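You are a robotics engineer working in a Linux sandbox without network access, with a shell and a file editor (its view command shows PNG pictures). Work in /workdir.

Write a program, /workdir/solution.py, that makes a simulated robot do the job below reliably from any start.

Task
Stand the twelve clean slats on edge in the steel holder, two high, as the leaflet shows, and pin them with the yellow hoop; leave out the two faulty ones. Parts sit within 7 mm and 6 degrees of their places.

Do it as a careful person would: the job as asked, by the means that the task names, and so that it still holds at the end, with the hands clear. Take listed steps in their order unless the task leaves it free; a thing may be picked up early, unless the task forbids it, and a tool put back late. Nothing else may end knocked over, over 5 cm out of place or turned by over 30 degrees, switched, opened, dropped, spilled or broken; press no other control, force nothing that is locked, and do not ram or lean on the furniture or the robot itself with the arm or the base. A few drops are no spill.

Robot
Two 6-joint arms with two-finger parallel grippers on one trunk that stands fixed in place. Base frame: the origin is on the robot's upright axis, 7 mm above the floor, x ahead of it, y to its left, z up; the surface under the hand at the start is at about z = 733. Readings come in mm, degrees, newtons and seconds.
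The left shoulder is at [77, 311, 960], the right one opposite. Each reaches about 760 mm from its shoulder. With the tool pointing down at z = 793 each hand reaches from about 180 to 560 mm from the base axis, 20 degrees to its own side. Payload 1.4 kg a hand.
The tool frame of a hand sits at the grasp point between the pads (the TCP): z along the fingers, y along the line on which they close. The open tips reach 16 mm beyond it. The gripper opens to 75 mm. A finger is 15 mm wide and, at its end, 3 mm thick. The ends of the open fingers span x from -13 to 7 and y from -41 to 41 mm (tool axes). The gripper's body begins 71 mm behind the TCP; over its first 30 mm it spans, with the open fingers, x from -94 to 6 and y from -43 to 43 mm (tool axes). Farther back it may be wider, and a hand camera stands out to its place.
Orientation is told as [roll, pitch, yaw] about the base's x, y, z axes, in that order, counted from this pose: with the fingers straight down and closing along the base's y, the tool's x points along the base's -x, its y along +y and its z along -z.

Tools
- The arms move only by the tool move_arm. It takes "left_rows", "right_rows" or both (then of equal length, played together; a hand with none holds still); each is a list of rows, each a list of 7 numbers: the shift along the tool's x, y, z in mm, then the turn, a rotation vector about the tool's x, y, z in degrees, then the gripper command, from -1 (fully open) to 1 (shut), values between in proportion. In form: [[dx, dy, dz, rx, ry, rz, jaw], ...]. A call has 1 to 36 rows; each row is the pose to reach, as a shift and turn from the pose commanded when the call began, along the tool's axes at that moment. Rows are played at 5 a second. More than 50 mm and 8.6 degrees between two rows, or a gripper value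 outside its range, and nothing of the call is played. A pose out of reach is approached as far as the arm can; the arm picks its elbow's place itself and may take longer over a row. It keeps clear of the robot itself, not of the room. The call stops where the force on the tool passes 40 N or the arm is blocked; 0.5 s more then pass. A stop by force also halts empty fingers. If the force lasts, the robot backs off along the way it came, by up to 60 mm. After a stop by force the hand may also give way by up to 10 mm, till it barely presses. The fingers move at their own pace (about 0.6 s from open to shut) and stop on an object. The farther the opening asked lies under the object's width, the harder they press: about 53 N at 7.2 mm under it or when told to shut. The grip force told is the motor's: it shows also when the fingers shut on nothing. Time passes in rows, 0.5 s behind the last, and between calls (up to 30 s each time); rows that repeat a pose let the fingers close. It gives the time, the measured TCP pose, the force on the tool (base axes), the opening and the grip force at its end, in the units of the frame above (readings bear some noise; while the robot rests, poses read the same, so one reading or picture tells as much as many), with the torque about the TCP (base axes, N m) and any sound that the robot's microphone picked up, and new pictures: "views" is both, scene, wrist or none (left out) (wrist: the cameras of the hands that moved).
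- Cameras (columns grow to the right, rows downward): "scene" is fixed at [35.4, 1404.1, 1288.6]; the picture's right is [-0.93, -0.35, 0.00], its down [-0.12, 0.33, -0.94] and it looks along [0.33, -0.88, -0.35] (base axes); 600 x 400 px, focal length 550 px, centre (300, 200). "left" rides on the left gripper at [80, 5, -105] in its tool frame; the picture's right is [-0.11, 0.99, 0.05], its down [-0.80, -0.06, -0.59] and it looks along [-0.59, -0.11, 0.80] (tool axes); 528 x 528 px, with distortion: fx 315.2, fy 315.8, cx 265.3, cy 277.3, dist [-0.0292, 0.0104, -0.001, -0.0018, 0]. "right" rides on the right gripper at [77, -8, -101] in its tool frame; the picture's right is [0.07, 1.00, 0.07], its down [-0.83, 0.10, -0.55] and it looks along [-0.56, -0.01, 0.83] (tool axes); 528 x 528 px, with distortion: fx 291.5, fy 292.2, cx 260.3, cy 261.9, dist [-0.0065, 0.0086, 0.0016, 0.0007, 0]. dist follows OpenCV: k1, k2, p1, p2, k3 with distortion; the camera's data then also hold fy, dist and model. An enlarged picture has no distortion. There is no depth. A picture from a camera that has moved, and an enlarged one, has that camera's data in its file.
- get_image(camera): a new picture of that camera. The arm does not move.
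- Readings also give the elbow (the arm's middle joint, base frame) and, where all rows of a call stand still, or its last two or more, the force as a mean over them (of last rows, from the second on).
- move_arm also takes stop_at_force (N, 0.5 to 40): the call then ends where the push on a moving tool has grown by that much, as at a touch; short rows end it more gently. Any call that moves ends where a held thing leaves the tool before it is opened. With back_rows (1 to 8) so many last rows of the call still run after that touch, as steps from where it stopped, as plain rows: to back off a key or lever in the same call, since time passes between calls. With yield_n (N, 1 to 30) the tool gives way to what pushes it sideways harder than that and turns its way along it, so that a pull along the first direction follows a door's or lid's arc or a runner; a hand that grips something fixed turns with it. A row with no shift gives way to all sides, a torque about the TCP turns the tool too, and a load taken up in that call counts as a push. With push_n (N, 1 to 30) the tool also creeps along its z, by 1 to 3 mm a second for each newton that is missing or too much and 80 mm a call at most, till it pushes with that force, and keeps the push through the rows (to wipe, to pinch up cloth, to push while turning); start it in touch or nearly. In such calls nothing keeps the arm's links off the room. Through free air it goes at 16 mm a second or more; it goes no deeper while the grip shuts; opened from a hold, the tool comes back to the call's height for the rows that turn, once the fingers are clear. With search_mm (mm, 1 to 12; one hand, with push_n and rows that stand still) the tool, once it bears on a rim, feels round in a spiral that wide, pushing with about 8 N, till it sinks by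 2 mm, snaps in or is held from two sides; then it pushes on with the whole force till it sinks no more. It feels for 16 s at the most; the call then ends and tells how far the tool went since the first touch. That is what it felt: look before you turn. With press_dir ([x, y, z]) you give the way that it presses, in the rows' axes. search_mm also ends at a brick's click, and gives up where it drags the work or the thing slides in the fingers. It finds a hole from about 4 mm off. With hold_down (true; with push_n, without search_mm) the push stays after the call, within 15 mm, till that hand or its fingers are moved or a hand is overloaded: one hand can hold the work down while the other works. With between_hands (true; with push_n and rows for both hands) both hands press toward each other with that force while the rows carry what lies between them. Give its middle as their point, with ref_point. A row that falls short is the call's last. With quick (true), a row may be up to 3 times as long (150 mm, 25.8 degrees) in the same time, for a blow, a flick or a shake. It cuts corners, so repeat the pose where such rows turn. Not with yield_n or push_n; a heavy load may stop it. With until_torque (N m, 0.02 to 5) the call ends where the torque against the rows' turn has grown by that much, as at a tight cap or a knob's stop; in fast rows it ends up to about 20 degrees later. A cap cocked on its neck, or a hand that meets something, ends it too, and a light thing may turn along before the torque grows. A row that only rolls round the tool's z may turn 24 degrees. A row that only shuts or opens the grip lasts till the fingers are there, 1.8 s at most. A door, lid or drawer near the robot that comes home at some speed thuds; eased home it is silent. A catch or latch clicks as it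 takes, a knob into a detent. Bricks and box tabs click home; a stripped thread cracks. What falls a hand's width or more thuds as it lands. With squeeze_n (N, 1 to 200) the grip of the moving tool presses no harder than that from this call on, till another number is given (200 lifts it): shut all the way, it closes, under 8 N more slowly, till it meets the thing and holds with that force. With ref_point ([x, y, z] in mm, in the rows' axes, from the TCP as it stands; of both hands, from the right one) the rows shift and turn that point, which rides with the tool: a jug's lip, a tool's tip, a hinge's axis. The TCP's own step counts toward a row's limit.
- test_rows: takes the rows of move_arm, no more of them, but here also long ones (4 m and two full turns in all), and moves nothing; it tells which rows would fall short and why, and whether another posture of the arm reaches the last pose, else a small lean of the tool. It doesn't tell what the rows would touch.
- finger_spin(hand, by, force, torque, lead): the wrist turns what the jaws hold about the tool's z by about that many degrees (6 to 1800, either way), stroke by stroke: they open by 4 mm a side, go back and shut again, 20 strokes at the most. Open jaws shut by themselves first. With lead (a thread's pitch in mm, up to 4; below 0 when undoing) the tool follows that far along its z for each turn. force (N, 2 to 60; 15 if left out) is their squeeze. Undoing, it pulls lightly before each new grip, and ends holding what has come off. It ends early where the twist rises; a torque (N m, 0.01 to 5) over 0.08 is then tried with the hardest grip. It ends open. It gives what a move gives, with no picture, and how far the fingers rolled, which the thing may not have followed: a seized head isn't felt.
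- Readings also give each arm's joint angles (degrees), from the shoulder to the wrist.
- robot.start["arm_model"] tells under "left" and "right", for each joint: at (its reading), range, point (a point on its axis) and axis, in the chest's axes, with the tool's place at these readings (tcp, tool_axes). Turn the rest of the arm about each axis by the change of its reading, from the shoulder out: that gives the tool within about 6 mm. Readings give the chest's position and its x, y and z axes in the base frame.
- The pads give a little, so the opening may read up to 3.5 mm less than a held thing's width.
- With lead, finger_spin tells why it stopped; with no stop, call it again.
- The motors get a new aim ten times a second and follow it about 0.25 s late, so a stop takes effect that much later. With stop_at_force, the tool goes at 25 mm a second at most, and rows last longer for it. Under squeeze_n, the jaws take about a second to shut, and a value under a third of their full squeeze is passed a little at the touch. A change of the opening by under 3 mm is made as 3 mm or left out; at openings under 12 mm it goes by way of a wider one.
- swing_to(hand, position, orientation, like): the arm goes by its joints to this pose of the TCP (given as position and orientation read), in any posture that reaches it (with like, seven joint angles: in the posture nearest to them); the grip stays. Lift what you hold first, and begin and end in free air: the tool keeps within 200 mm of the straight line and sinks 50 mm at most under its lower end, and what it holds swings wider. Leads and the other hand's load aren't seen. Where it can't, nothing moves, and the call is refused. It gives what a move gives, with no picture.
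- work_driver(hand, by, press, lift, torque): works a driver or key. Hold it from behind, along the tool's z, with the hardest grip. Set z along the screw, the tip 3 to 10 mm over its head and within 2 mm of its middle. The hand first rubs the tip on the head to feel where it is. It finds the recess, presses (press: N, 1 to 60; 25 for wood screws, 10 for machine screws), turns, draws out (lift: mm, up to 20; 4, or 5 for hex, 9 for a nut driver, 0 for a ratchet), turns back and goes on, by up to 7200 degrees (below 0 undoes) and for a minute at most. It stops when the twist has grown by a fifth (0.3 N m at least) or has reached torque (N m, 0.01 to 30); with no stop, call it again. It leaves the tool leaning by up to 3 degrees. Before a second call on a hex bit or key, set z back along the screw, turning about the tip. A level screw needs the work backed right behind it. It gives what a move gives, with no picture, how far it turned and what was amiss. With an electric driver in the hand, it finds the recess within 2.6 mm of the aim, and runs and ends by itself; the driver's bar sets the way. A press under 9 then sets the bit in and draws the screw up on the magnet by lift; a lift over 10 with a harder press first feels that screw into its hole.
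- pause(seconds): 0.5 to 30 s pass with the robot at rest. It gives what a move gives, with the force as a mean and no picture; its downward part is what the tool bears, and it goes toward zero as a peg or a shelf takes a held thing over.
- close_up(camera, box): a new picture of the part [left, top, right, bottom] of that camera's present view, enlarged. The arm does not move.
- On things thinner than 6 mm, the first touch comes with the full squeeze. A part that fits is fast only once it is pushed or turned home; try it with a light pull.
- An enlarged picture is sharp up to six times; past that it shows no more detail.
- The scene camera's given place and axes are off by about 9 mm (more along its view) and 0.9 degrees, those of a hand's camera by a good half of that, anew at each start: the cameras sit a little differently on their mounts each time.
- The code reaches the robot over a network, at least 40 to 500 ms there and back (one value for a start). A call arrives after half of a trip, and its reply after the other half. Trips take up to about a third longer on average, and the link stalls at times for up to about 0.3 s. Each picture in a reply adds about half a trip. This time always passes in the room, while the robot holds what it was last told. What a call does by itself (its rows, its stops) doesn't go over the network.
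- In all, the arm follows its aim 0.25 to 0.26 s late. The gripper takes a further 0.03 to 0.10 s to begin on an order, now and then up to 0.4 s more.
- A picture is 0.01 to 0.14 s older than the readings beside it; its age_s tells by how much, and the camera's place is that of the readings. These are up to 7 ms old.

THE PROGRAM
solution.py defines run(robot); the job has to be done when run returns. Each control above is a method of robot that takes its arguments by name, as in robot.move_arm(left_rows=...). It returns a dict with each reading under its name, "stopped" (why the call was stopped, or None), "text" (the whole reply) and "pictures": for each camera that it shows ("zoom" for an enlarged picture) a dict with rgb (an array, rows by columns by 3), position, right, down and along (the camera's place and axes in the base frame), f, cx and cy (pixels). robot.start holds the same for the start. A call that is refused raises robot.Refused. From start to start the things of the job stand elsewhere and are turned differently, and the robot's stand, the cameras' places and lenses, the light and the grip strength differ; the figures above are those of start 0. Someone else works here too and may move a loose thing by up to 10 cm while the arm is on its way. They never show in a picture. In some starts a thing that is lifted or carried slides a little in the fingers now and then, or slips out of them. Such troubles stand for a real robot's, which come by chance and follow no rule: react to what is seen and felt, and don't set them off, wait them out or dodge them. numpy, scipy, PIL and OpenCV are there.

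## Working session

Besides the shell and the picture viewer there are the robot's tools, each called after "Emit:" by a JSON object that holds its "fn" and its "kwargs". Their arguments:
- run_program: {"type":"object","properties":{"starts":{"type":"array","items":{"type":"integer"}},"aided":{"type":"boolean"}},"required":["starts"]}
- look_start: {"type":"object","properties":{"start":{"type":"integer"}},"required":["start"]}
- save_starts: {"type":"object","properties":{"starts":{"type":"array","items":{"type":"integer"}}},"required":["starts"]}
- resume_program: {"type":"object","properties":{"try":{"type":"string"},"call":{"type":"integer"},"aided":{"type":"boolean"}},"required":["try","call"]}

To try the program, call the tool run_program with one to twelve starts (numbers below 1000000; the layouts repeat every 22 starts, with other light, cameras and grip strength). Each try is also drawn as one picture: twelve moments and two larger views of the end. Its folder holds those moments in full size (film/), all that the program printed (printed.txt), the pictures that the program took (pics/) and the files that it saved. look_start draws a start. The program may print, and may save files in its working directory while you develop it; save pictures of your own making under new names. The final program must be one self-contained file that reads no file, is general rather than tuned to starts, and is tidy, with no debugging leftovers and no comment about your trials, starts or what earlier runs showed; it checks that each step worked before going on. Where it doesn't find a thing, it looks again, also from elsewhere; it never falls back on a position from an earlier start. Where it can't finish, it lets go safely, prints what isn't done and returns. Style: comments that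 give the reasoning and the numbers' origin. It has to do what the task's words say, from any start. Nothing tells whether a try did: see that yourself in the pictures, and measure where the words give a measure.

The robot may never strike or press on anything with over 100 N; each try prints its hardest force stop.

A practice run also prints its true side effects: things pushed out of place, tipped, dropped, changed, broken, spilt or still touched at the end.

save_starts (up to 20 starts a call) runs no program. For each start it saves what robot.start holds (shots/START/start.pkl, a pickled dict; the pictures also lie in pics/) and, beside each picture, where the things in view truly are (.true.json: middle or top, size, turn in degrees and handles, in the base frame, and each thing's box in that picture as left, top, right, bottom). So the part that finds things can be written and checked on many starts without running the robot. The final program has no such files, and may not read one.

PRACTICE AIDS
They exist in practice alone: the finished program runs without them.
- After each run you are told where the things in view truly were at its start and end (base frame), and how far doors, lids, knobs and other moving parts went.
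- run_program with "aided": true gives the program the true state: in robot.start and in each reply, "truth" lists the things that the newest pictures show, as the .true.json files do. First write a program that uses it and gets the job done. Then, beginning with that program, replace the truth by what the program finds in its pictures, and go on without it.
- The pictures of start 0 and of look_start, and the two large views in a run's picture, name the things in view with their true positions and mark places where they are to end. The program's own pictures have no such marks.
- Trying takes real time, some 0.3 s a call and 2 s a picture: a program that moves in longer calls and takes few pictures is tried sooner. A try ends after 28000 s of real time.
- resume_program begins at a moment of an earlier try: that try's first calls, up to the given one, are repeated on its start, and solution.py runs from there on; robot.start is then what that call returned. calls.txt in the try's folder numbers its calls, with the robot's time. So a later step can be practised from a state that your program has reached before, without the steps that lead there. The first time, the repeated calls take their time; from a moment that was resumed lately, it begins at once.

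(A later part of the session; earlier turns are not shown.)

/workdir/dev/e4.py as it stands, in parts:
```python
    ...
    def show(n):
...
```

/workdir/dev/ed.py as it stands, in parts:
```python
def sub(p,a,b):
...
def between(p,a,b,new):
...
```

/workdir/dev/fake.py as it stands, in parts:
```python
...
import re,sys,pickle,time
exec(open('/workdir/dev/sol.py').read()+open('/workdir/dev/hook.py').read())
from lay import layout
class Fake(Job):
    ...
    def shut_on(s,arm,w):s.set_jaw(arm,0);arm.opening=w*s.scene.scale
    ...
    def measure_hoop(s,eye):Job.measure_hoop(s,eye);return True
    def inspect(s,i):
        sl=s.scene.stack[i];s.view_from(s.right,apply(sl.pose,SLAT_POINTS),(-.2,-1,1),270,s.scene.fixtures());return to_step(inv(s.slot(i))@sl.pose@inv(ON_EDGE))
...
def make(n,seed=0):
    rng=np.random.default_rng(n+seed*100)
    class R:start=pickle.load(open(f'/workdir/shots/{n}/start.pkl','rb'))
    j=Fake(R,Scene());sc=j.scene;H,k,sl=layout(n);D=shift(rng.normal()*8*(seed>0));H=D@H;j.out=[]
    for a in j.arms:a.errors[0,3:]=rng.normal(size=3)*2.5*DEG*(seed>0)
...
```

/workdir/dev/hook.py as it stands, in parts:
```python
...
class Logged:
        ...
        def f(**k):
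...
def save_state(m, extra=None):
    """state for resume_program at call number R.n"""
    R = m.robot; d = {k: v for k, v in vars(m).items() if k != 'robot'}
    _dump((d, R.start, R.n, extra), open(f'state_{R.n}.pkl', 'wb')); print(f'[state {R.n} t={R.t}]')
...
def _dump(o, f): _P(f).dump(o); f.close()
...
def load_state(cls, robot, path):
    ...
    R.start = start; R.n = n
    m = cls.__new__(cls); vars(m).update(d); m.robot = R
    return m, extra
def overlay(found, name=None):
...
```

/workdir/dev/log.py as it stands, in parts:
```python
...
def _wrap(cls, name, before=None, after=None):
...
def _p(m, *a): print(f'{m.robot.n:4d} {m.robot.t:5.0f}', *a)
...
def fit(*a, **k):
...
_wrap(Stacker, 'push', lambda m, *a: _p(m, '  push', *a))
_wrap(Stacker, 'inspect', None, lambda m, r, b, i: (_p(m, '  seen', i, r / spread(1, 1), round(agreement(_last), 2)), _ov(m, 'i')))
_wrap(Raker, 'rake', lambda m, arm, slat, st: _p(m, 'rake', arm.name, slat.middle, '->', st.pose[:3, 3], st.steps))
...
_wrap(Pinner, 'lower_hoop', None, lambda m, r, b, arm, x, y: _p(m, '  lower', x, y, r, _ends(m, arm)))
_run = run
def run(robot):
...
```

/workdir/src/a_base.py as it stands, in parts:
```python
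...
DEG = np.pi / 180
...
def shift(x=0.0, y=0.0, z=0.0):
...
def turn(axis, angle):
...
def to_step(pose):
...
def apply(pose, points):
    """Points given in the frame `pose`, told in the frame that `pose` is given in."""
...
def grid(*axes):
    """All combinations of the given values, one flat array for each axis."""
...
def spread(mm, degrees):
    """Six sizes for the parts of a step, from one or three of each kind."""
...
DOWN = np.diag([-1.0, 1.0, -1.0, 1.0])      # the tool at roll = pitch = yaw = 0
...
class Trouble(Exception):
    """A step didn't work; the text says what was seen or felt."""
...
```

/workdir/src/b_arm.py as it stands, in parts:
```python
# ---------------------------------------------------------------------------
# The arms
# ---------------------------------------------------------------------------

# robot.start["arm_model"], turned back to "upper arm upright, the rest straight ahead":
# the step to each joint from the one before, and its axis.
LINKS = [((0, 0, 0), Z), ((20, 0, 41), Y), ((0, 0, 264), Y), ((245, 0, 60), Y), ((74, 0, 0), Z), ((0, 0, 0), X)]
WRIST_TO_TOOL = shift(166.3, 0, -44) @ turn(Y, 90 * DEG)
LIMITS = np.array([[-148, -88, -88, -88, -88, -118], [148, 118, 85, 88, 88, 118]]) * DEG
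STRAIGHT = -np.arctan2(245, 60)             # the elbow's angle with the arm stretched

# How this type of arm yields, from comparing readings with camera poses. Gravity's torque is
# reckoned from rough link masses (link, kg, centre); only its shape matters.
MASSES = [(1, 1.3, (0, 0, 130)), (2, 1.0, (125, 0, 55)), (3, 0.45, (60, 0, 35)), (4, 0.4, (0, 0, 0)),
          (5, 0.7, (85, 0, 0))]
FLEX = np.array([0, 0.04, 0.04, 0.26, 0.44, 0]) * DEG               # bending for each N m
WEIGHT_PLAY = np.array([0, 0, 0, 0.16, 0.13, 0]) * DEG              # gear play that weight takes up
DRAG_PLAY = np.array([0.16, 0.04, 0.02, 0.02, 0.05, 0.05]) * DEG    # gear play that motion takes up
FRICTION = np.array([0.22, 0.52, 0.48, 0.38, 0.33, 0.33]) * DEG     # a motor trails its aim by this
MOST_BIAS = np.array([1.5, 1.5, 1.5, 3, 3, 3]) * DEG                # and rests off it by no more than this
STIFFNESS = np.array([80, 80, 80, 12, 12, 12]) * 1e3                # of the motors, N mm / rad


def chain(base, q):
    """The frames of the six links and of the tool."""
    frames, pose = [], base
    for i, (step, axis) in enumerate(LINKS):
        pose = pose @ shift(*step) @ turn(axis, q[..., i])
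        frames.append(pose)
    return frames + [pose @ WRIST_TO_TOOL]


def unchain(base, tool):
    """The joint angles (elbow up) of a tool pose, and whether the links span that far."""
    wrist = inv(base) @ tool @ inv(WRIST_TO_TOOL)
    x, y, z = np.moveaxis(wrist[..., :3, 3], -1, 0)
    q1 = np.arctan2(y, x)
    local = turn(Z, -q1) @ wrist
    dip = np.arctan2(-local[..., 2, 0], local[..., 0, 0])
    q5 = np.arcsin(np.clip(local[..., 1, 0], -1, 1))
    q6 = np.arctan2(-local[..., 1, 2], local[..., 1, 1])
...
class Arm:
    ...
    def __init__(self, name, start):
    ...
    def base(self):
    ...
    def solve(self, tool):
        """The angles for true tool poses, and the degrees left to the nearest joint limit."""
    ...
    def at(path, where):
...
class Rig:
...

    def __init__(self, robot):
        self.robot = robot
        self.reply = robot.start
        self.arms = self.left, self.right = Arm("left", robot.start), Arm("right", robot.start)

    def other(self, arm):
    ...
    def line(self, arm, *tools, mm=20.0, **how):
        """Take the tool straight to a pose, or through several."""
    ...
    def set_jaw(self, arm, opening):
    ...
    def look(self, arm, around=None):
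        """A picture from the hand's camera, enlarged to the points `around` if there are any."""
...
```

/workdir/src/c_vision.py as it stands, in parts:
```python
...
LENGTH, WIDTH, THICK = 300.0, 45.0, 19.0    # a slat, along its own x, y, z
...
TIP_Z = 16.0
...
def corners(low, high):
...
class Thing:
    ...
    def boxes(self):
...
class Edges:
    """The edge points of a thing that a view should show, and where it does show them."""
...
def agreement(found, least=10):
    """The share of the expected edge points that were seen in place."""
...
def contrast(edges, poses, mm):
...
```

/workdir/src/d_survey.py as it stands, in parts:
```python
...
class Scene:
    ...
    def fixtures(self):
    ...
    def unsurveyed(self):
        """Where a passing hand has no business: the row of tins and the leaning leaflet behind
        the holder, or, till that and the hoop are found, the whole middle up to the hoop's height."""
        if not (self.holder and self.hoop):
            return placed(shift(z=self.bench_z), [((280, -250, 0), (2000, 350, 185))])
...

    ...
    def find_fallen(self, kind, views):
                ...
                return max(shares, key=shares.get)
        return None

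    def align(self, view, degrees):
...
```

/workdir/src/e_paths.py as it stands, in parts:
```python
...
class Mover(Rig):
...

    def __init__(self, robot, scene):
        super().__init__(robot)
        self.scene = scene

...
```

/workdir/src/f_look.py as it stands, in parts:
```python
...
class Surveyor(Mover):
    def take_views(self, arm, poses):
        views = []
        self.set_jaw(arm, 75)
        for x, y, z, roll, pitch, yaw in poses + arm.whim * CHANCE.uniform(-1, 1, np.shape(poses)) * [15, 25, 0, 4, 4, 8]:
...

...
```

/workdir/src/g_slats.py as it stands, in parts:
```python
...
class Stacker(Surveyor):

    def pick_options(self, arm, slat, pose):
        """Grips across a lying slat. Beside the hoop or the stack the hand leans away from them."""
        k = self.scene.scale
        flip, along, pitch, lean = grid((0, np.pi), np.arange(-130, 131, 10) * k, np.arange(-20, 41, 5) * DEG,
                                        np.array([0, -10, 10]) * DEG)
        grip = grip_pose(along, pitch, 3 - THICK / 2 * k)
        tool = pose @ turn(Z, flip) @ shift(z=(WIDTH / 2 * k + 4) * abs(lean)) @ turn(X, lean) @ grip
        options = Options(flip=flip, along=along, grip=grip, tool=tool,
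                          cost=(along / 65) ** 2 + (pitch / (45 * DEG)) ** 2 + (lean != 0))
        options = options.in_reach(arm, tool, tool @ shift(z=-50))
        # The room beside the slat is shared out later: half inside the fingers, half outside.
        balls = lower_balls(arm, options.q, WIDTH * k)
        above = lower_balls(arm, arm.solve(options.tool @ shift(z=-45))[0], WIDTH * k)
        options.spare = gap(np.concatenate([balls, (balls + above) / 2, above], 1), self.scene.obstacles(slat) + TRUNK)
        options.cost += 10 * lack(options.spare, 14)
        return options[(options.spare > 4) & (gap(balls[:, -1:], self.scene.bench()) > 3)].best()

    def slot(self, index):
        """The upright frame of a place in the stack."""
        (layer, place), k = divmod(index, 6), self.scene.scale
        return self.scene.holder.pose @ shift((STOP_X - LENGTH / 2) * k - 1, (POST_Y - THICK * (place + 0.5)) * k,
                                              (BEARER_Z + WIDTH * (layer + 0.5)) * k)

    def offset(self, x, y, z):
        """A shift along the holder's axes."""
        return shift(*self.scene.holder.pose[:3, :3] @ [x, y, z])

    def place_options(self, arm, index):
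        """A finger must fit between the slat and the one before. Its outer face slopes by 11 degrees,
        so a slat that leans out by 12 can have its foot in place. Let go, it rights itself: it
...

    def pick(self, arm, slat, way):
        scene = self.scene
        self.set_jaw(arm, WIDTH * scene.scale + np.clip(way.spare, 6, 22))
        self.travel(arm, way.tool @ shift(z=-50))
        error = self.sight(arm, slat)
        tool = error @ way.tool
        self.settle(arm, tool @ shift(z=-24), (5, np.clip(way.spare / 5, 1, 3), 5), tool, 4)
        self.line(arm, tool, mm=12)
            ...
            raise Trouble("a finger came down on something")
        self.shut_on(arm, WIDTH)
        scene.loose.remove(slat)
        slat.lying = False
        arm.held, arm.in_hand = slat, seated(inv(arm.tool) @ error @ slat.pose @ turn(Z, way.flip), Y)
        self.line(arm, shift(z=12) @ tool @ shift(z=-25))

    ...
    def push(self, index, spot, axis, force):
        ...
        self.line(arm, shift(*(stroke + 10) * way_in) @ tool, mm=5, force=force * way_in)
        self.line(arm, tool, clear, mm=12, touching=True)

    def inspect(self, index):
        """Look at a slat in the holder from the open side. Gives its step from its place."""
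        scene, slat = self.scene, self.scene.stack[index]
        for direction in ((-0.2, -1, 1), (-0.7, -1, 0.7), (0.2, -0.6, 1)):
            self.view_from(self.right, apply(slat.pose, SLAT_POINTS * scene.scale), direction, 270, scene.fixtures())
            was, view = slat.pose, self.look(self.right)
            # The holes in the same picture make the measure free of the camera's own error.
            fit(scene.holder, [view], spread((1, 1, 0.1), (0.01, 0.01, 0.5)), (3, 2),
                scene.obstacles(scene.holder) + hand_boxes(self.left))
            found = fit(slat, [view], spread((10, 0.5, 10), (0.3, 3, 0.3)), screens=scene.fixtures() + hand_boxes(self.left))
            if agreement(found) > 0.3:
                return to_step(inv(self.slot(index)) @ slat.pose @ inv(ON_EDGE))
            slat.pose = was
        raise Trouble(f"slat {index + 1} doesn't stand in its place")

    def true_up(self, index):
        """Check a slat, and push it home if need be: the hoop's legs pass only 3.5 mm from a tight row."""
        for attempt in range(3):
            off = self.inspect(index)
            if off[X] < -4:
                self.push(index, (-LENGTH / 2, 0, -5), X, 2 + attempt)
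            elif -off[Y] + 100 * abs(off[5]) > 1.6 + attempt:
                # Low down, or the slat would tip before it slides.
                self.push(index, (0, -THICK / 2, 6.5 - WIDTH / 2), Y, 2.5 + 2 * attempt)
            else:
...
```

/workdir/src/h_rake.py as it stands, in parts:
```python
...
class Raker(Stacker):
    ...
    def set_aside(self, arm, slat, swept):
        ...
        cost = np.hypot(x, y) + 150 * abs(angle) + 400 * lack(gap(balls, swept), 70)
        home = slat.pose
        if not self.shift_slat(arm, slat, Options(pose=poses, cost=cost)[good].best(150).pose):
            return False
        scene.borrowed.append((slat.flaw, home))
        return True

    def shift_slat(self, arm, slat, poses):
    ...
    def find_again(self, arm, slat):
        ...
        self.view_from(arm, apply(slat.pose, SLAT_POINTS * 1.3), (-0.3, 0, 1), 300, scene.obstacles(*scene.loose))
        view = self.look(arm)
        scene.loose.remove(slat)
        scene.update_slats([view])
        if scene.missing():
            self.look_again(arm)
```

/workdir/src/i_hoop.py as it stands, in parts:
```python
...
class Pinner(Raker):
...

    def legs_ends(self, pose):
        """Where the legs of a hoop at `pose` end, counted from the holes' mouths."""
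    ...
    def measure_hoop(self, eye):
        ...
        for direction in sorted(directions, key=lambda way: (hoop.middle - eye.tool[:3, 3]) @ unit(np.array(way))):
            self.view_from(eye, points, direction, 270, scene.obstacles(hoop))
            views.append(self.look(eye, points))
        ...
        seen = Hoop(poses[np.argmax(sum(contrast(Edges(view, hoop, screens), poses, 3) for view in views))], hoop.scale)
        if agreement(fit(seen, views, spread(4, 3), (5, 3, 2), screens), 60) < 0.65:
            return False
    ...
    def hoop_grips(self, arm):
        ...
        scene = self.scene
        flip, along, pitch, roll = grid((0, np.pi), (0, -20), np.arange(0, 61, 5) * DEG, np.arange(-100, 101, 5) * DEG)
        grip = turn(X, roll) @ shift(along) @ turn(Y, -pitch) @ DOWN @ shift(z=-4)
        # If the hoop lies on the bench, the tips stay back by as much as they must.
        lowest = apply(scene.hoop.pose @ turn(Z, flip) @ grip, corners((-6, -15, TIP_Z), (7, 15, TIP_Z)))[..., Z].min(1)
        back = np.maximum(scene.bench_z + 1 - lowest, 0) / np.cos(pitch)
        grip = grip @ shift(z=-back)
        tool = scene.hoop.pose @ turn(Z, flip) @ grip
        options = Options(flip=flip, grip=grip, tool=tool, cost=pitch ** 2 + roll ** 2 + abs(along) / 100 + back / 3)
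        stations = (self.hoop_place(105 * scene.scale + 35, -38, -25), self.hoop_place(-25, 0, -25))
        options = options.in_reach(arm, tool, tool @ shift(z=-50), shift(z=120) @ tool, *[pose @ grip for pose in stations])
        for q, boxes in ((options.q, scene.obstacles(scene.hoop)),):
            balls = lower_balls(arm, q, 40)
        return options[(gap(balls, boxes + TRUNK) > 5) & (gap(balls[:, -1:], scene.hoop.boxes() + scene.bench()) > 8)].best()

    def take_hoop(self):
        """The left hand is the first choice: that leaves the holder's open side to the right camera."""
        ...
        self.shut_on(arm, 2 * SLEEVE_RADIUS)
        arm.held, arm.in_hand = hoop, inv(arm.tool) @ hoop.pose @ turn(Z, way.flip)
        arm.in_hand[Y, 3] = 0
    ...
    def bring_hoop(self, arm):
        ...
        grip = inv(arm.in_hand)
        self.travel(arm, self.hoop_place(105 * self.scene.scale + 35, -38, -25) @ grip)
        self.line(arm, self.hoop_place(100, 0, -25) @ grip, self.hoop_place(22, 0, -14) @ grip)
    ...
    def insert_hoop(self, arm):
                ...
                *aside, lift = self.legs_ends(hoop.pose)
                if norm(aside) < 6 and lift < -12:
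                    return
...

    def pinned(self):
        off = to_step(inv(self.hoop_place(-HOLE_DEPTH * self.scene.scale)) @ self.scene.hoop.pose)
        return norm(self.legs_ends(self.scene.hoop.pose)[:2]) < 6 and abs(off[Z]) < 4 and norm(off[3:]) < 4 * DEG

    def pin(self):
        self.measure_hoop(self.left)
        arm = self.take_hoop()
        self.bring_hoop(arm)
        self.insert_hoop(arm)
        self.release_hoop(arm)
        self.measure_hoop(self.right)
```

```bash
cd /workdir && cat > /tmp/e.py <<'EOF'
import sys;sys.path.insert(0,'/workdir/dev')
from ed import *
sub('src/d_survey.py','''till that and the hoop are found, the whole middle up to the hoop's height."""
        if not (self.holder and self.hoop):''','''till the survey is done, the whole middle up to the hoop's height."""
        if not self.surveyed:''')
between('src/g_slats.py','    def pick_options','    def slot','''    def pick_options(self, arm, slat, pose):
        """Grips across a slat that lies flat. Beside the hoop or the stack the hand leans away from them."""
        k = self.scene.scale
        flip, along, pitch, lean = grid((0, np.pi), np.arange(-130, 131, 10) * k, np.arange(-20, 41, 5) * DEG,
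                                        np.array([0, -10, 10]) * DEG)
        grip = grip_pose(along, pitch, (3 if slat.lying else 6) - THICK / 2 * k)
        pose = pose @ turn(Z, flip)
        tool = pose @ shift(z=(WIDTH / 2 * k + 4) * abs(lean)) @ turn(X, lean) @ grip
        return self.with_room(arm, slat, WIDTH, Options(pose=pose, along=along, grip=grip, tool=tool,
                                                        cost=(along / 65) ** 2 + (pitch / (45 * DEG)) ** 2 + (lean != 0)))

    def edge_options(self, arm, slat, places):
        """Grips on a slat that has come to stand on edge; it can go to one of the `places` as it is."""
        flip, place = grid((0, np.pi), np.arange(len(places)))
        pose, places = slat.pose @ turn(Y, flip), places[place.astype(int)]
        return self.with_room(arm, slat, THICK, Options(pose=pose, place=place.astype(int), cost=places.cost,
                                                        tool=pose @ inv(ON_EDGE) @ places.grip))

    def with_room(self, arm, slat, width, options):
        """The grips that the arm reaches and that have room to `spare` beside the fingers, best first."""
        options, opening = options.in_reach(arm, options.tool, options.tool @ shift(z=-50)), width * self.scene.scale
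        balls = lower_balls(arm, options.q, opening)
        above = lower_balls(arm, arm.solve(options.tool @ shift(z=-45))[0], opening)
        options.spare = gap(np.concatenate([balls, (balls + above) / 2, above], 1), self.scene.obstacles(slat) + TRUNK)
        options.cost += 10 * lack(options.spare, 14)
        clear = (gap(balls, self.scene.bench()) > 0) & (gap(balls[:, -1:], self.scene.bench()) > 3)
        return options[(options.spare > 4) & clear].best()

''')
between('src/g_slats.py','    def pick(self','        error = self.sight','''    def pick(self, arm, slat, way):
        scene = self.scene
        axis, width = (Z, THICK) if slat.on_edge else (Y, WIDTH)
        # The spare room is shared out: half inside the fingers, half outside.
        self.set_jaw(arm, width * scene.scale + np.clip(way.spare, 6, 22))
        self.travel(arm, way.tool @ shift(z=-50))
''')
sub('src/g_slats.py','''        self.shut_on(arm, WIDTH)
        scene.loose''','''        self.shut_on(arm, width)
        scene.loose''')
sub('src/g_slats.py','seated(inv(arm.tool) @ error @ slat.pose @ turn(Z, way.flip), Y)','seated(inv(arm.tool) @ error @ way.pose, axis)')
sub('src/g_slats.py','''        self.line(arm, tool, clear, mm=12, touching=True)''','''        self.line(arm, shift(z=6) @ tool, clear, mm=12, touching=True)''')
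sub('src/g_slats.py','6.5 - WIDTH / 2','8 - WIDTH / 2')
between('src/g_slats.py','    def inspect','    def true_up','''    def inspect(self, index):
        """Look at a slat in the holder from the open side. Gives its step from its place."""
        scene, slat = self.scene, self.scene.stack[index]
        # Edges along which it meets other slats don't show.
        seams = [(pose, half + [-3, 1.5, 1.5]) for other in scene.stack if other is not slat for pose, half in other.boxes()]
        x, y, yaw = grid(np.arange(-40, 9, 4), np.arange(-36, 9, 2), np.arange(-8, 8.1, 1) * DEG)
        poses = self.slot(index) @ shift(x, y) @ turn(Z, yaw) @ ON_EDGE
        poses = poses[y + 100 * abs(yaw) < 7]
        views = []
        for direction in ((-0.2, -1, 1), (-0.7, -1, 0.7), (0.2, -0.6, 1)):
            self.view_from(self.right, apply(slat.pose, SLAT_POINTS * scene.scale), direction, 270, scene.fixtures())
            view, hand = self.look(self.right), hand_boxes(self.left)
            # The holes in the same picture make the measure free of the camera's own error.
            fit(scene.holder, [view], spread((1, 1, 0.1), (0.01, 0.01, 0.5)), (3, 2), scene.obstacles(scene.holder) + hand)
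            seen, screens = copy(slat), scene.fixtures() + hand + seams
            score = contrast(Edges(view, slat, screens), poses, 2.5) - norm(poses[:, :3, 3] - slat.middle, axis=1) / 20
            seen.pose = poses[np.argmax(score)]
            if agreement(fit(seen, [view], spread((10, 0.5, 10), (0.3, 3, 0.3)), (5, 3, 2), screens), 20) > 0.55:
                slat.pose = seen.pose
                return to_step(inv(self.slot(index)) @ slat.pose @ inv(ON_EDGE))
        raise Trouble(f"slat {index + 1} doesn't stand in its place")

''')
sub('src/g_slats.py','''        views = []
        for direction in ((-0.2''','''        for direction in ((-0.2''')
sub('src/g_slats.py','if off[X] < -4:','if off[X] < -5:')
sub('src/h_rake.py','''        home = slat.pose
        if not self.shift_slat(arm, slat, Options(pose=poses, cost=cost)[good].best(150).pose):
            return False
        scene.borrowed.append((slat.flaw, home))
        return True
''','''        scene.borrowed.setdefault(slat, slat.pose)
        return self.shift_slat(arm, slat, Options(pose=poses, cost=cost)[good].best(150).pose)
''')
sub('src/h_rake.py','''        view = self.look(arm)
        scene.loose.remove(slat)
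        scene.update_slats([view])
        if scene.missing():''','''        scene.lose(slat)
        scene.update_slats([self.look(arm)])
        if scene.astray:''')
# hoop
sub('src/i_hoop.py','270, scene.obstacles(hoop))','270, scene.obstacles(hoop), unlike=views)')
sub('src/i_hoop.py','60) < 0.65','60) < 0.5')
between('src/i_hoop.py','        flip, along, pitch, roll = grid','    def take_hoop','''        flip, along, pitch, roll = grid((0, np.pi), (0, -20), np.arange(0, 61, 5) * DEG, np.arange(-100, 101, 5) * DEG)
        pose = scene.hoop.pose @ turn(Z, flip)
        # Deep between the fingers, since the sleeve creeps outward; if it lies on the bench, as deep as they get.
        grip = turn(X, roll) @ shift(along) @ turn(Y, -pitch) @ DOWN @ shift(z=6)
        lowest = apply(pose @ grip, corners((-6, -15, TIP_Z), (7, 15, TIP_Z)))[..., Z].min(1)
        back = np.maximum(scene.bench_z + 1 - lowest, 0) / np.cos(pitch)
        grip = grip @ shift(z=-back)
        options = Options(pose=pose, tool=pose @ grip, cost=pitch ** 2 + roll ** 2 + abs(along) / 100 + back / 3)
        stations = (pose, shift(z=120) @ pose, self.hoop_place(*self.over_stack()), self.hoop_place(-25, 0, -25))
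        options = options.in_reach(arm, *[station @ grip for station in stations], options.tool @ shift(z=-50))
        balls = lower_balls(arm, options.q, 40)
        return options[(gap(balls, scene.obstacles(scene.hoop) + TRUNK) > 5)
                       & (gap(balls[:, -1:], scene.hoop.boxes() + scene.bench()) > 8)].best()

''')
sub('src/i_hoop.py','''    def legs_ends''','''    def over_stack(self):
        """Where the legs clear the posts by 35 mm, on their way down the stack's open side."""
        return 105 * self.scene.scale + 35, -38, -25

    def legs_ends''')
sub('src/i_hoop.py','self.hoop_place(105 * self.scene.scale + 35, -38, -25)','self.hoop_place(*self.over_stack())')
sub('src/i_hoop.py','inv(arm.tool) @ hoop.pose @ turn(Z, way.flip)','inv(arm.tool) @ way.pose')
sub('src/i_hoop.py','if norm(aside) < 6 and','if norm(aside) < 12 and')
between('src/i_hoop.py','    def pinned',None,'''    def pinned(self):
        """Only in the holes can the legs end this low this near to them: the bearers are 28 mm wide."""
        hoop = self.scene.hoop
        if not hoop or any(arm.held is hoop for arm in self.arms):
            return False
        *aside, lift = self.legs_ends(hoop.pose)
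        return norm(aside) < 12 and lift < 5 - HOLE_DEPTH * hoop.scale and hoop.pose[Z, Z] > np.cos(4 * DEG)

    def check_hoop(self):
        hoop = self.scene.hoop
        if not (hoop and self.measure_hoop(self.left if self.legs_ends(hoop.pose)[Y] > 100 else self.right)):
            self.scene.hoop = None
            raise Trouble("the hoop isn't where it was")

    def pin(self):
        self.check_hoop()
        if not self.pinned():
            arm = self.take_hoop()
            self.bring_hoop(arm)
            self.insert_hoop(arm)
            self.release_hoop(arm)
            self.check_hoop()
        if not self.pinned():
            raise Trouble("the hoop doesn't stand upright in its holes")


''')
open('/workdir/src/j_job.py','w').write('''# ---------------------------------------------------------------------------
# The job
# ---------------------------------------------------------------------------

class Job(Pinner):

    def choose(self):
        """The arm that picks, the slat, and how to pick it up and place it; or None after raking one nearer.

        Each hand fills the three places of a layer that are nearer to it, with slats from the other side.
        """
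        scene, index = self.scene, len(self.scene.stack)
        clean = [slat for slat in scene.loose if slat not in scene.faulty()]
        fallen = [slat for slat in clean if not slat.lying]
        givers = self.arms[::-1] if index % 6 < 3 else self.arms
        for giver, slats in ([(giver, fallen) for giver in givers]
                             + [(giver, [slat for slat in clean if self.aside(slat, giver) > 0]) for giver in givers]
                             + [(giver, [slat for slat in clean if self.aside(slat, giver) < 0]) for giver in givers]):
            taker, ways = self.other(giver), []
            places = self.place_options(taker, index) if slats else []
            for slat in slats if len(places) else []:
                if slat.on_edge:
                    picks = self.edge_options(taker, slat, places)
                    ways += [(taker, slat, picks[0], places[picks.place[0]])] if len(picks) else []
                elif pair := self.pair_up(giver, self.pick_options(giver, slat, slat.pose), places):
                    ways.append((giver, slat, *pair))
            if ways:        # near ones first: that clears the bench under the way of the others
                return min(ways, key=lambda way: way[2].cost + way[3].cost + self.aside(way[1], giver) / 100)
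            for slat in sorted(slats, key=lambda slat: norm(slat.middle - giver.base[:3, 3])):
                if slat.lying and len(places) and self.bring_nearer(giver, slat, places):
                    return None
        raise Trouble("no clean slat is within reach")

    def aside(self, slat, arm):
        """How far a slat lies to that arm's side of the stack."""
        return (apply(inv(self.scene.holder.pose), slat.middle)[Y] - 80) * arm.side

    def add_slat(self):
        for _ in range(15):
            chosen = self.choose()
            if chosen:
                arm, slat, pick, place = chosen
                on_edge = slat.on_edge
                self.pick(arm, slat, pick)
                if not on_edge:
                    self.hand_over(arm, place.grip)
                    arm = self.other(arm)
                self.place(arm, place)
                return self.true_up(len(self.scene.stack) - 1)
        raise Trouble("raking brings no slat within reach")

    def out_of_place(self):
        """The faulty slats that had to make way and aren't back yet."""
        return [slat for slat, home in self.scene.borrowed.items() if slat in self.scene.faulty()
                and (norm(slat.middle - home[:3, 3]) > 25 or abs(slat.pose[:3, X] @ home[:3, X]) < np.cos(15 * DEG))]

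    def put_back(self):
        for slat in self.out_of_place()[::-1]:
            home = self.scene.borrowed[slat]
            arm = min(self.arms, key=lambda arm: norm(arm.base[:3, 3] - home[:3, 3]))
            if slat not in self.scene.loose or not self.shift_slat(arm, slat, [home, home @ turn(Z, np.pi)]):
                raise Trouble("a faulty slat can't be carried back")
        if self.out_of_place():
            raise Trouble("a faulty slat isn't back in its place")

    def put_down(self, arm):
        """Lay what a hand holds on the nearest bare bench, on whichever side of it suits the grip."""
        scene, thing = self.scene, arm.held
        x, y, yaw, roll, lift = grid(np.arange(-120, 121, 40), np.arange(-600, 761, 40), np.arange(0, 360, 20) * DEG,
                                     np.array([90, 270] if thing is scene.hoop else [0, 90, 180, 270]) * DEG, (0, 10, 20))
        height = abs(turn(X, roll)[:, Z, :3]) @ thing.shape[0][1] * scene.scale
        pose = scene.holder.pose @ shift(x, y, height + lift) @ turn(Z, yaw) @ turn(X, roll)
        tool = pose @ inv(arm.in_hand)
        options = Options(pose=pose, tool=tool, cost=norm((tool - arm.tool)[:, :3, 3], axis=1) / 200 + lift / 2)
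        options = options.in_reach(arm, tool, shift(z=50) @ tool, tool @ shift(z=-40))
        balls = moved(options.pose, thing.balls * scene.scale)
        room = gap(balls, scene.obstacles(thing) + scene.unsurveyed())
        options.cost += 5 * lack(room, 60) + abs(options.q - arm.q).max(1) / (90 * DEG)
        on_bench = apply(inv(scene.holder.pose), balls[..., :3])[..., X].min(1) > -215
        options = options[(room > 12) & on_bench].best(600)
        balls = lower_balls(arm, options.q, arm.opening + 14)
        options = options[(gap(balls, scene.obstacles(thing) + TRUNK) > 8) & (gap(balls, scene.bench()) > 0)]
        if not len(options):
            raise Trouble("there is no bare bench within reach")
        self.travel(arm, shift(z=50) @ options.tool[0])
        self.line(arm, shift(z=-3) @ options.tool[0], mm=8, touching=True)

    def let_go(self, arm):
        """Open the fingers if they are shut on something, and draw back from whatever is near."""
        if arm.jaw == 1 and arm.opening > 5:
            self.grip(arm, arm.opening + 10)
        if arm.held and arm.held is not self.other(arm).held:
            self.scene.lose(arm.held)
        arm.held = None
        back, up = grid((45, 20, 0), (45, 20, 0))
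        tools = shift(z=up) @ arm.tool @ shift(z=-back)
        options = Options(tool=tools, cost=-back / 100).in_reach(arm, tools)
        if len(options):
            options.cost -= np.minimum(self.clearance(arm, options.q), 2 * MARGIN) / 10
            self.line(arm, options.best().tool[0], mm=12, touching=True)

    def clear_hands(self):
        """Get both hands empty and out of the way, whatever they were at."""
        for arm in self.arms:
            if not arm.held or arm.opening < 5 or arm.held is self.other(arm).held:
                with suppress(*self.mishaps):
                    self.let_go(arm)
        for arm in sorted(self.arms, key=lambda arm: bool(arm.held)):
            if arm.held:
                self.put_down(arm)
                self.let_go(arm)
            with suppress(*self.mishaps):
                self.park(arm)
        for arm in self.arms:
            self.park(arm)

    def recover(self):
        """After a mishap, see how everything stands now."""
        scene = self.scene
        self.clear_hands()
        if not scene.surveyed:
            return
        if scene.astray and len(scene.stack) < 12:
            # A slat that slipped out over the holder may have landed on edge by its place.
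            slat = scene.astray.pop()
            slat.pose, slat.lying = self.slot(len(scene.stack)) @ ON_EDGE, False
            scene.stack.append(slat)
        while scene.stack and self.inspect(len(scene.stack) - 1) is None:
            scene.lose(scene.stack[-1])
        self.look_again(self.left)
        if scene.stack:
            self.true_up(len(scene.stack) - 1)

    def persist(self, step, done):
        """Repeat a step till `done`. After a mishap, look again and vary the way; give up after five in a row."""
        mishaps = 0
        while mishaps < 5:
            try:
                if mishaps:
                    self.recover()
                if done():
                    return True
                step()
                mishaps = 0
            except self.mishaps as mishap:
                print("Mishap:", mishap)
                mishaps += 1
            for arm in self.arms:
                arm.whim = 0.4 * mishaps
        return False

    def work(self):
        if self.persist(self.survey, lambda: self.scene.surveyed):
            if self.persist(self.add_slat, lambda: len(self.scene.stack) == 12):
                with suppress(*self.mishaps):
                    self.true_up(5)         # work on the upper row may have loosened the lower one
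                self.persist(self.pin, self.pinned)
            self.persist(self.put_back, lambda: not self.out_of_place())

    def undone(self):
        checks = ((len(self.scene.stack) < 12, f"only {len(self.scene.stack)} of the 12 slats stand in the holder"),
                  (not self.pinned(), "the hoop doesn't pin them"),
                  (self.out_of_place(), "a faulty slat isn't back in its place"),
                  (any(arm.held for arm in self.arms), "a hand found nowhere to lay down what it holds"))
        return [text for failed, text in checks if failed]


def run(robot):
    job = Job(robot)
    job.work()
    for _ in range(3):
        with suppress(*job.mishaps):
            job.clear_hands()
            break
    print("Not done: " + "; ".join(job.undone()) if job.undone() else "Done: twelve slats stand in the holder, pinned.")
''')
sub('src/e_paths.py','''    def __init__(self, robot, scene):
        super().__init__(robot)
        self.scene = scene''','''    def __init__(self, robot):
        super().__init__(robot)
        self.scene = Scene()''')
sub('src/b_arm.py','''        self.reply = robot.start
''','''        self.reply = robot.start
        self.mishaps = Trouble, robot.Refused
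''')
sub('src/g_slats.py','''        raise Trouble(f"slat {index + 1} doesn't stand in its place")
''','''        return None
''')
sub('src/g_slats.py','Gives its step from its place."""','Gives its step from its place, or None."""')
sub('src/g_slats.py','''            if off[X] < -5:''','''            if off is None:
                raise Trouble(f"slat {index + 1} doesn't stand in its place")
            if off[X] < -5:''')
sub('dev/hook.py',"if k != 'robot'}","if k not in ('robot', 'mishaps')}")
sub('dev/hook.py',"m.robot = R\n","m.robot = R; m.mishaps = (Trouble, robot.Refused) if robot else (Trouble,)\n")
sub('dev/fake.py',"class R:start=","class R:Refused=KeyError;start=")
sub('dev/fake.py',"j=Fake(R,Scene());sc=j.scene;","j=Fake(R);sc=j.scene;sc.surveyed=True;")
sub('dev/log.py',"r / spread(1, 1), round(agreement(_last), 2)), _ov","r if r is None else r / spread(1, 1), round(agreement(_last), 2), len(_last[0].found)), _ov")
sub('dev/log.py',"_run = run","""_Tr = Trouble.__init__
def _print(*a, **k):
    _b.print(*a, file=_logf, **k)
    if a and str(a[0]).startswith(('Mishap', 'Done', 'Not done')):
        import sys; e = sys.exc_info()[2]; w = '>'.join(f.name for f in _tb.extract_tb(e)[1:] if f.name != 'g') if e else ''
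        _b.print(*a, w); _b.print('  @', w, file=_logf)
print = _print
_wrap(Job, 'recover', lambda m: _p(m, 'RECOVER'), lambda m, r, b: (_p(m, 'recovered', len(m.scene.stack), 'astray', len(m.scene.astray), 'odd', [to_step(s.pose) / spread(1, 1) for s in m.scene.loose if not s.lying], 'hoop', m.scene.hoop and to_step(m.scene.hoop.pose) / spread(1, 1)), save_state(m)))
_wrap(Job, 'put_down', lambda m, arm: _p(m, 'put down', arm.name))
_ffn = [0]
def _ff(s, kind, views):
    _ffn[0] += 1; vs = [copy(v) for v in views]
    for v in vs: v.rgb = v.rgb.astype(np.uint8)
    _dump((s, kind, vs), open(f'fallen_{_ffn[0]}.pkl', 'wb'))
_wrap(Scene, 'find_fallen', _ff, lambda s, r, b, kind, v: print('           fallen', _ffn[0], kind.__name__, r and to_step(r.pose) / spread(1, 1)))
_run = run""")
EOF
python3 /tmp/e.py; ./build.sh dev/hook.py dev/log.py; dev/fk.sh 2 | cut -c1-170
```

```text
0 ok 28s mv251 clr3 ....[l29s10 !76/3/3 -19] ......[l0s122 lay85] Rl8 .[l0s145 lay85]
1 ok 25s mv259 clr0 ........[r0s106 lay122] Rr7 ...Rl12 !121/0/0 .[r0s199 lay122]
2 ok 28s mv236 clr-3 .....[l31s9 -21] .[r-104s122 !3/3/26 -10] !-3/-3/93 Rr10 !130/0/0 ....
3 ok 30s mv282 clr8 ........[r-10s186 lay100] Rr12 Rr9 ...[l0s138 lay100] Rl8 .[l0s140 lay100] [r-10s199 lay100]
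4 ok 24s mv274 clr0 ........[r-10s139 lay100] Rr9 ...[l0s160 lay117] Rl10 !193/0/0 .[l0s147 lay117] [r-10s198 lay100]
5 ok 29s mv275 clr8 ......[r-117s12 -11] .[r0s112 lay141] Rr8 ...[l0s115 lay171] Rl7 .[l0s171 lay171] [r0s188 lay141]
6 ok 23s mv264 clr-7 ........Rr10 !74/-7/-7 Rr4 ...[l0s135 lay128] Rl7 .[l0s160 lay128]
7 ok 22s mv241 clr3 .......[r-74s132 -19] Rr7 ...Rl6 !3/3/117 .
8 ok 27s mv259 clr0 .......[r-73s132 -21] [r0s134 lay100] Rr10 !118/0/0 ..[l-63s195 -10] Rl8 .[r0s173 lay100]
9 ok 23s mv242 clr3 ....[l-47s12 !64/3/3 0] ...Rr7 ...Rl5 .
10 ok 22s mv236 clr-9 ........Rr5 [r20s48 !40/-9/-9 -30] ...
11 ok 31s mv243 clr-17 ......[r21s5 -21] .Rr10 !54/-17/-17 ...Rl4 !-2/-3/95 .
12 ok 26s mv254 clr0 ........[r-10s128 lay89] Rr9 !118/0/0 ....[r-10s203 lay89]
13 ok 27s mv258 clr0 ........Rr6 ...[l0s140 lay126] Rl10 !201/0/0 .[l0s191 lay126]
14 ok 27s mv252 clr-1 ...........[l-10s139 lay72] Rl8 .!-1/-1/86 [l-10s176 lay72]
15 ok 32s mv270 clr0 ........[r-11s154 lay160] Rr8 !203/0/0 Rr5 ...Rl9 Rl7 [l65s14 -11] [r-11s203 lay160]
16 ok 29s mv266 clr-7 ........[r-10s192 lay102] Rr12 !210/-7/-7 Rr5 ...Rl7 [l60s12 0] [r-10s234 lay102]
17 ok 25s mv235 clr6 ...........Rl8 .
18 TROUBLE 11 the left camera finds no place to look from @add_slat>place>place>view_from 45s mv226 clr-5 ........[r0s111 lay134] Rr7 ...[l0s143 lay152] Rl10 !48/-5/-5 .
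19 ok 27s mv258 clr-1 ........Rr11 !62/-1/-1 ...[l0s112 lay72] Rl6 .[l0s89 lay72]
20 ok 21s mv243 clr-5 ....[l-38s14 !107/5/5 10] ...Rr10 !44/-5/-5 ...Rl10 !48/0/0 .
21 ok 29s mv274 clr5 ........[r0s99 lay89] Rr6 ...[l0s111 lay126] Rl6 .[l0s130 lay126] [r0s87 lay89]
```

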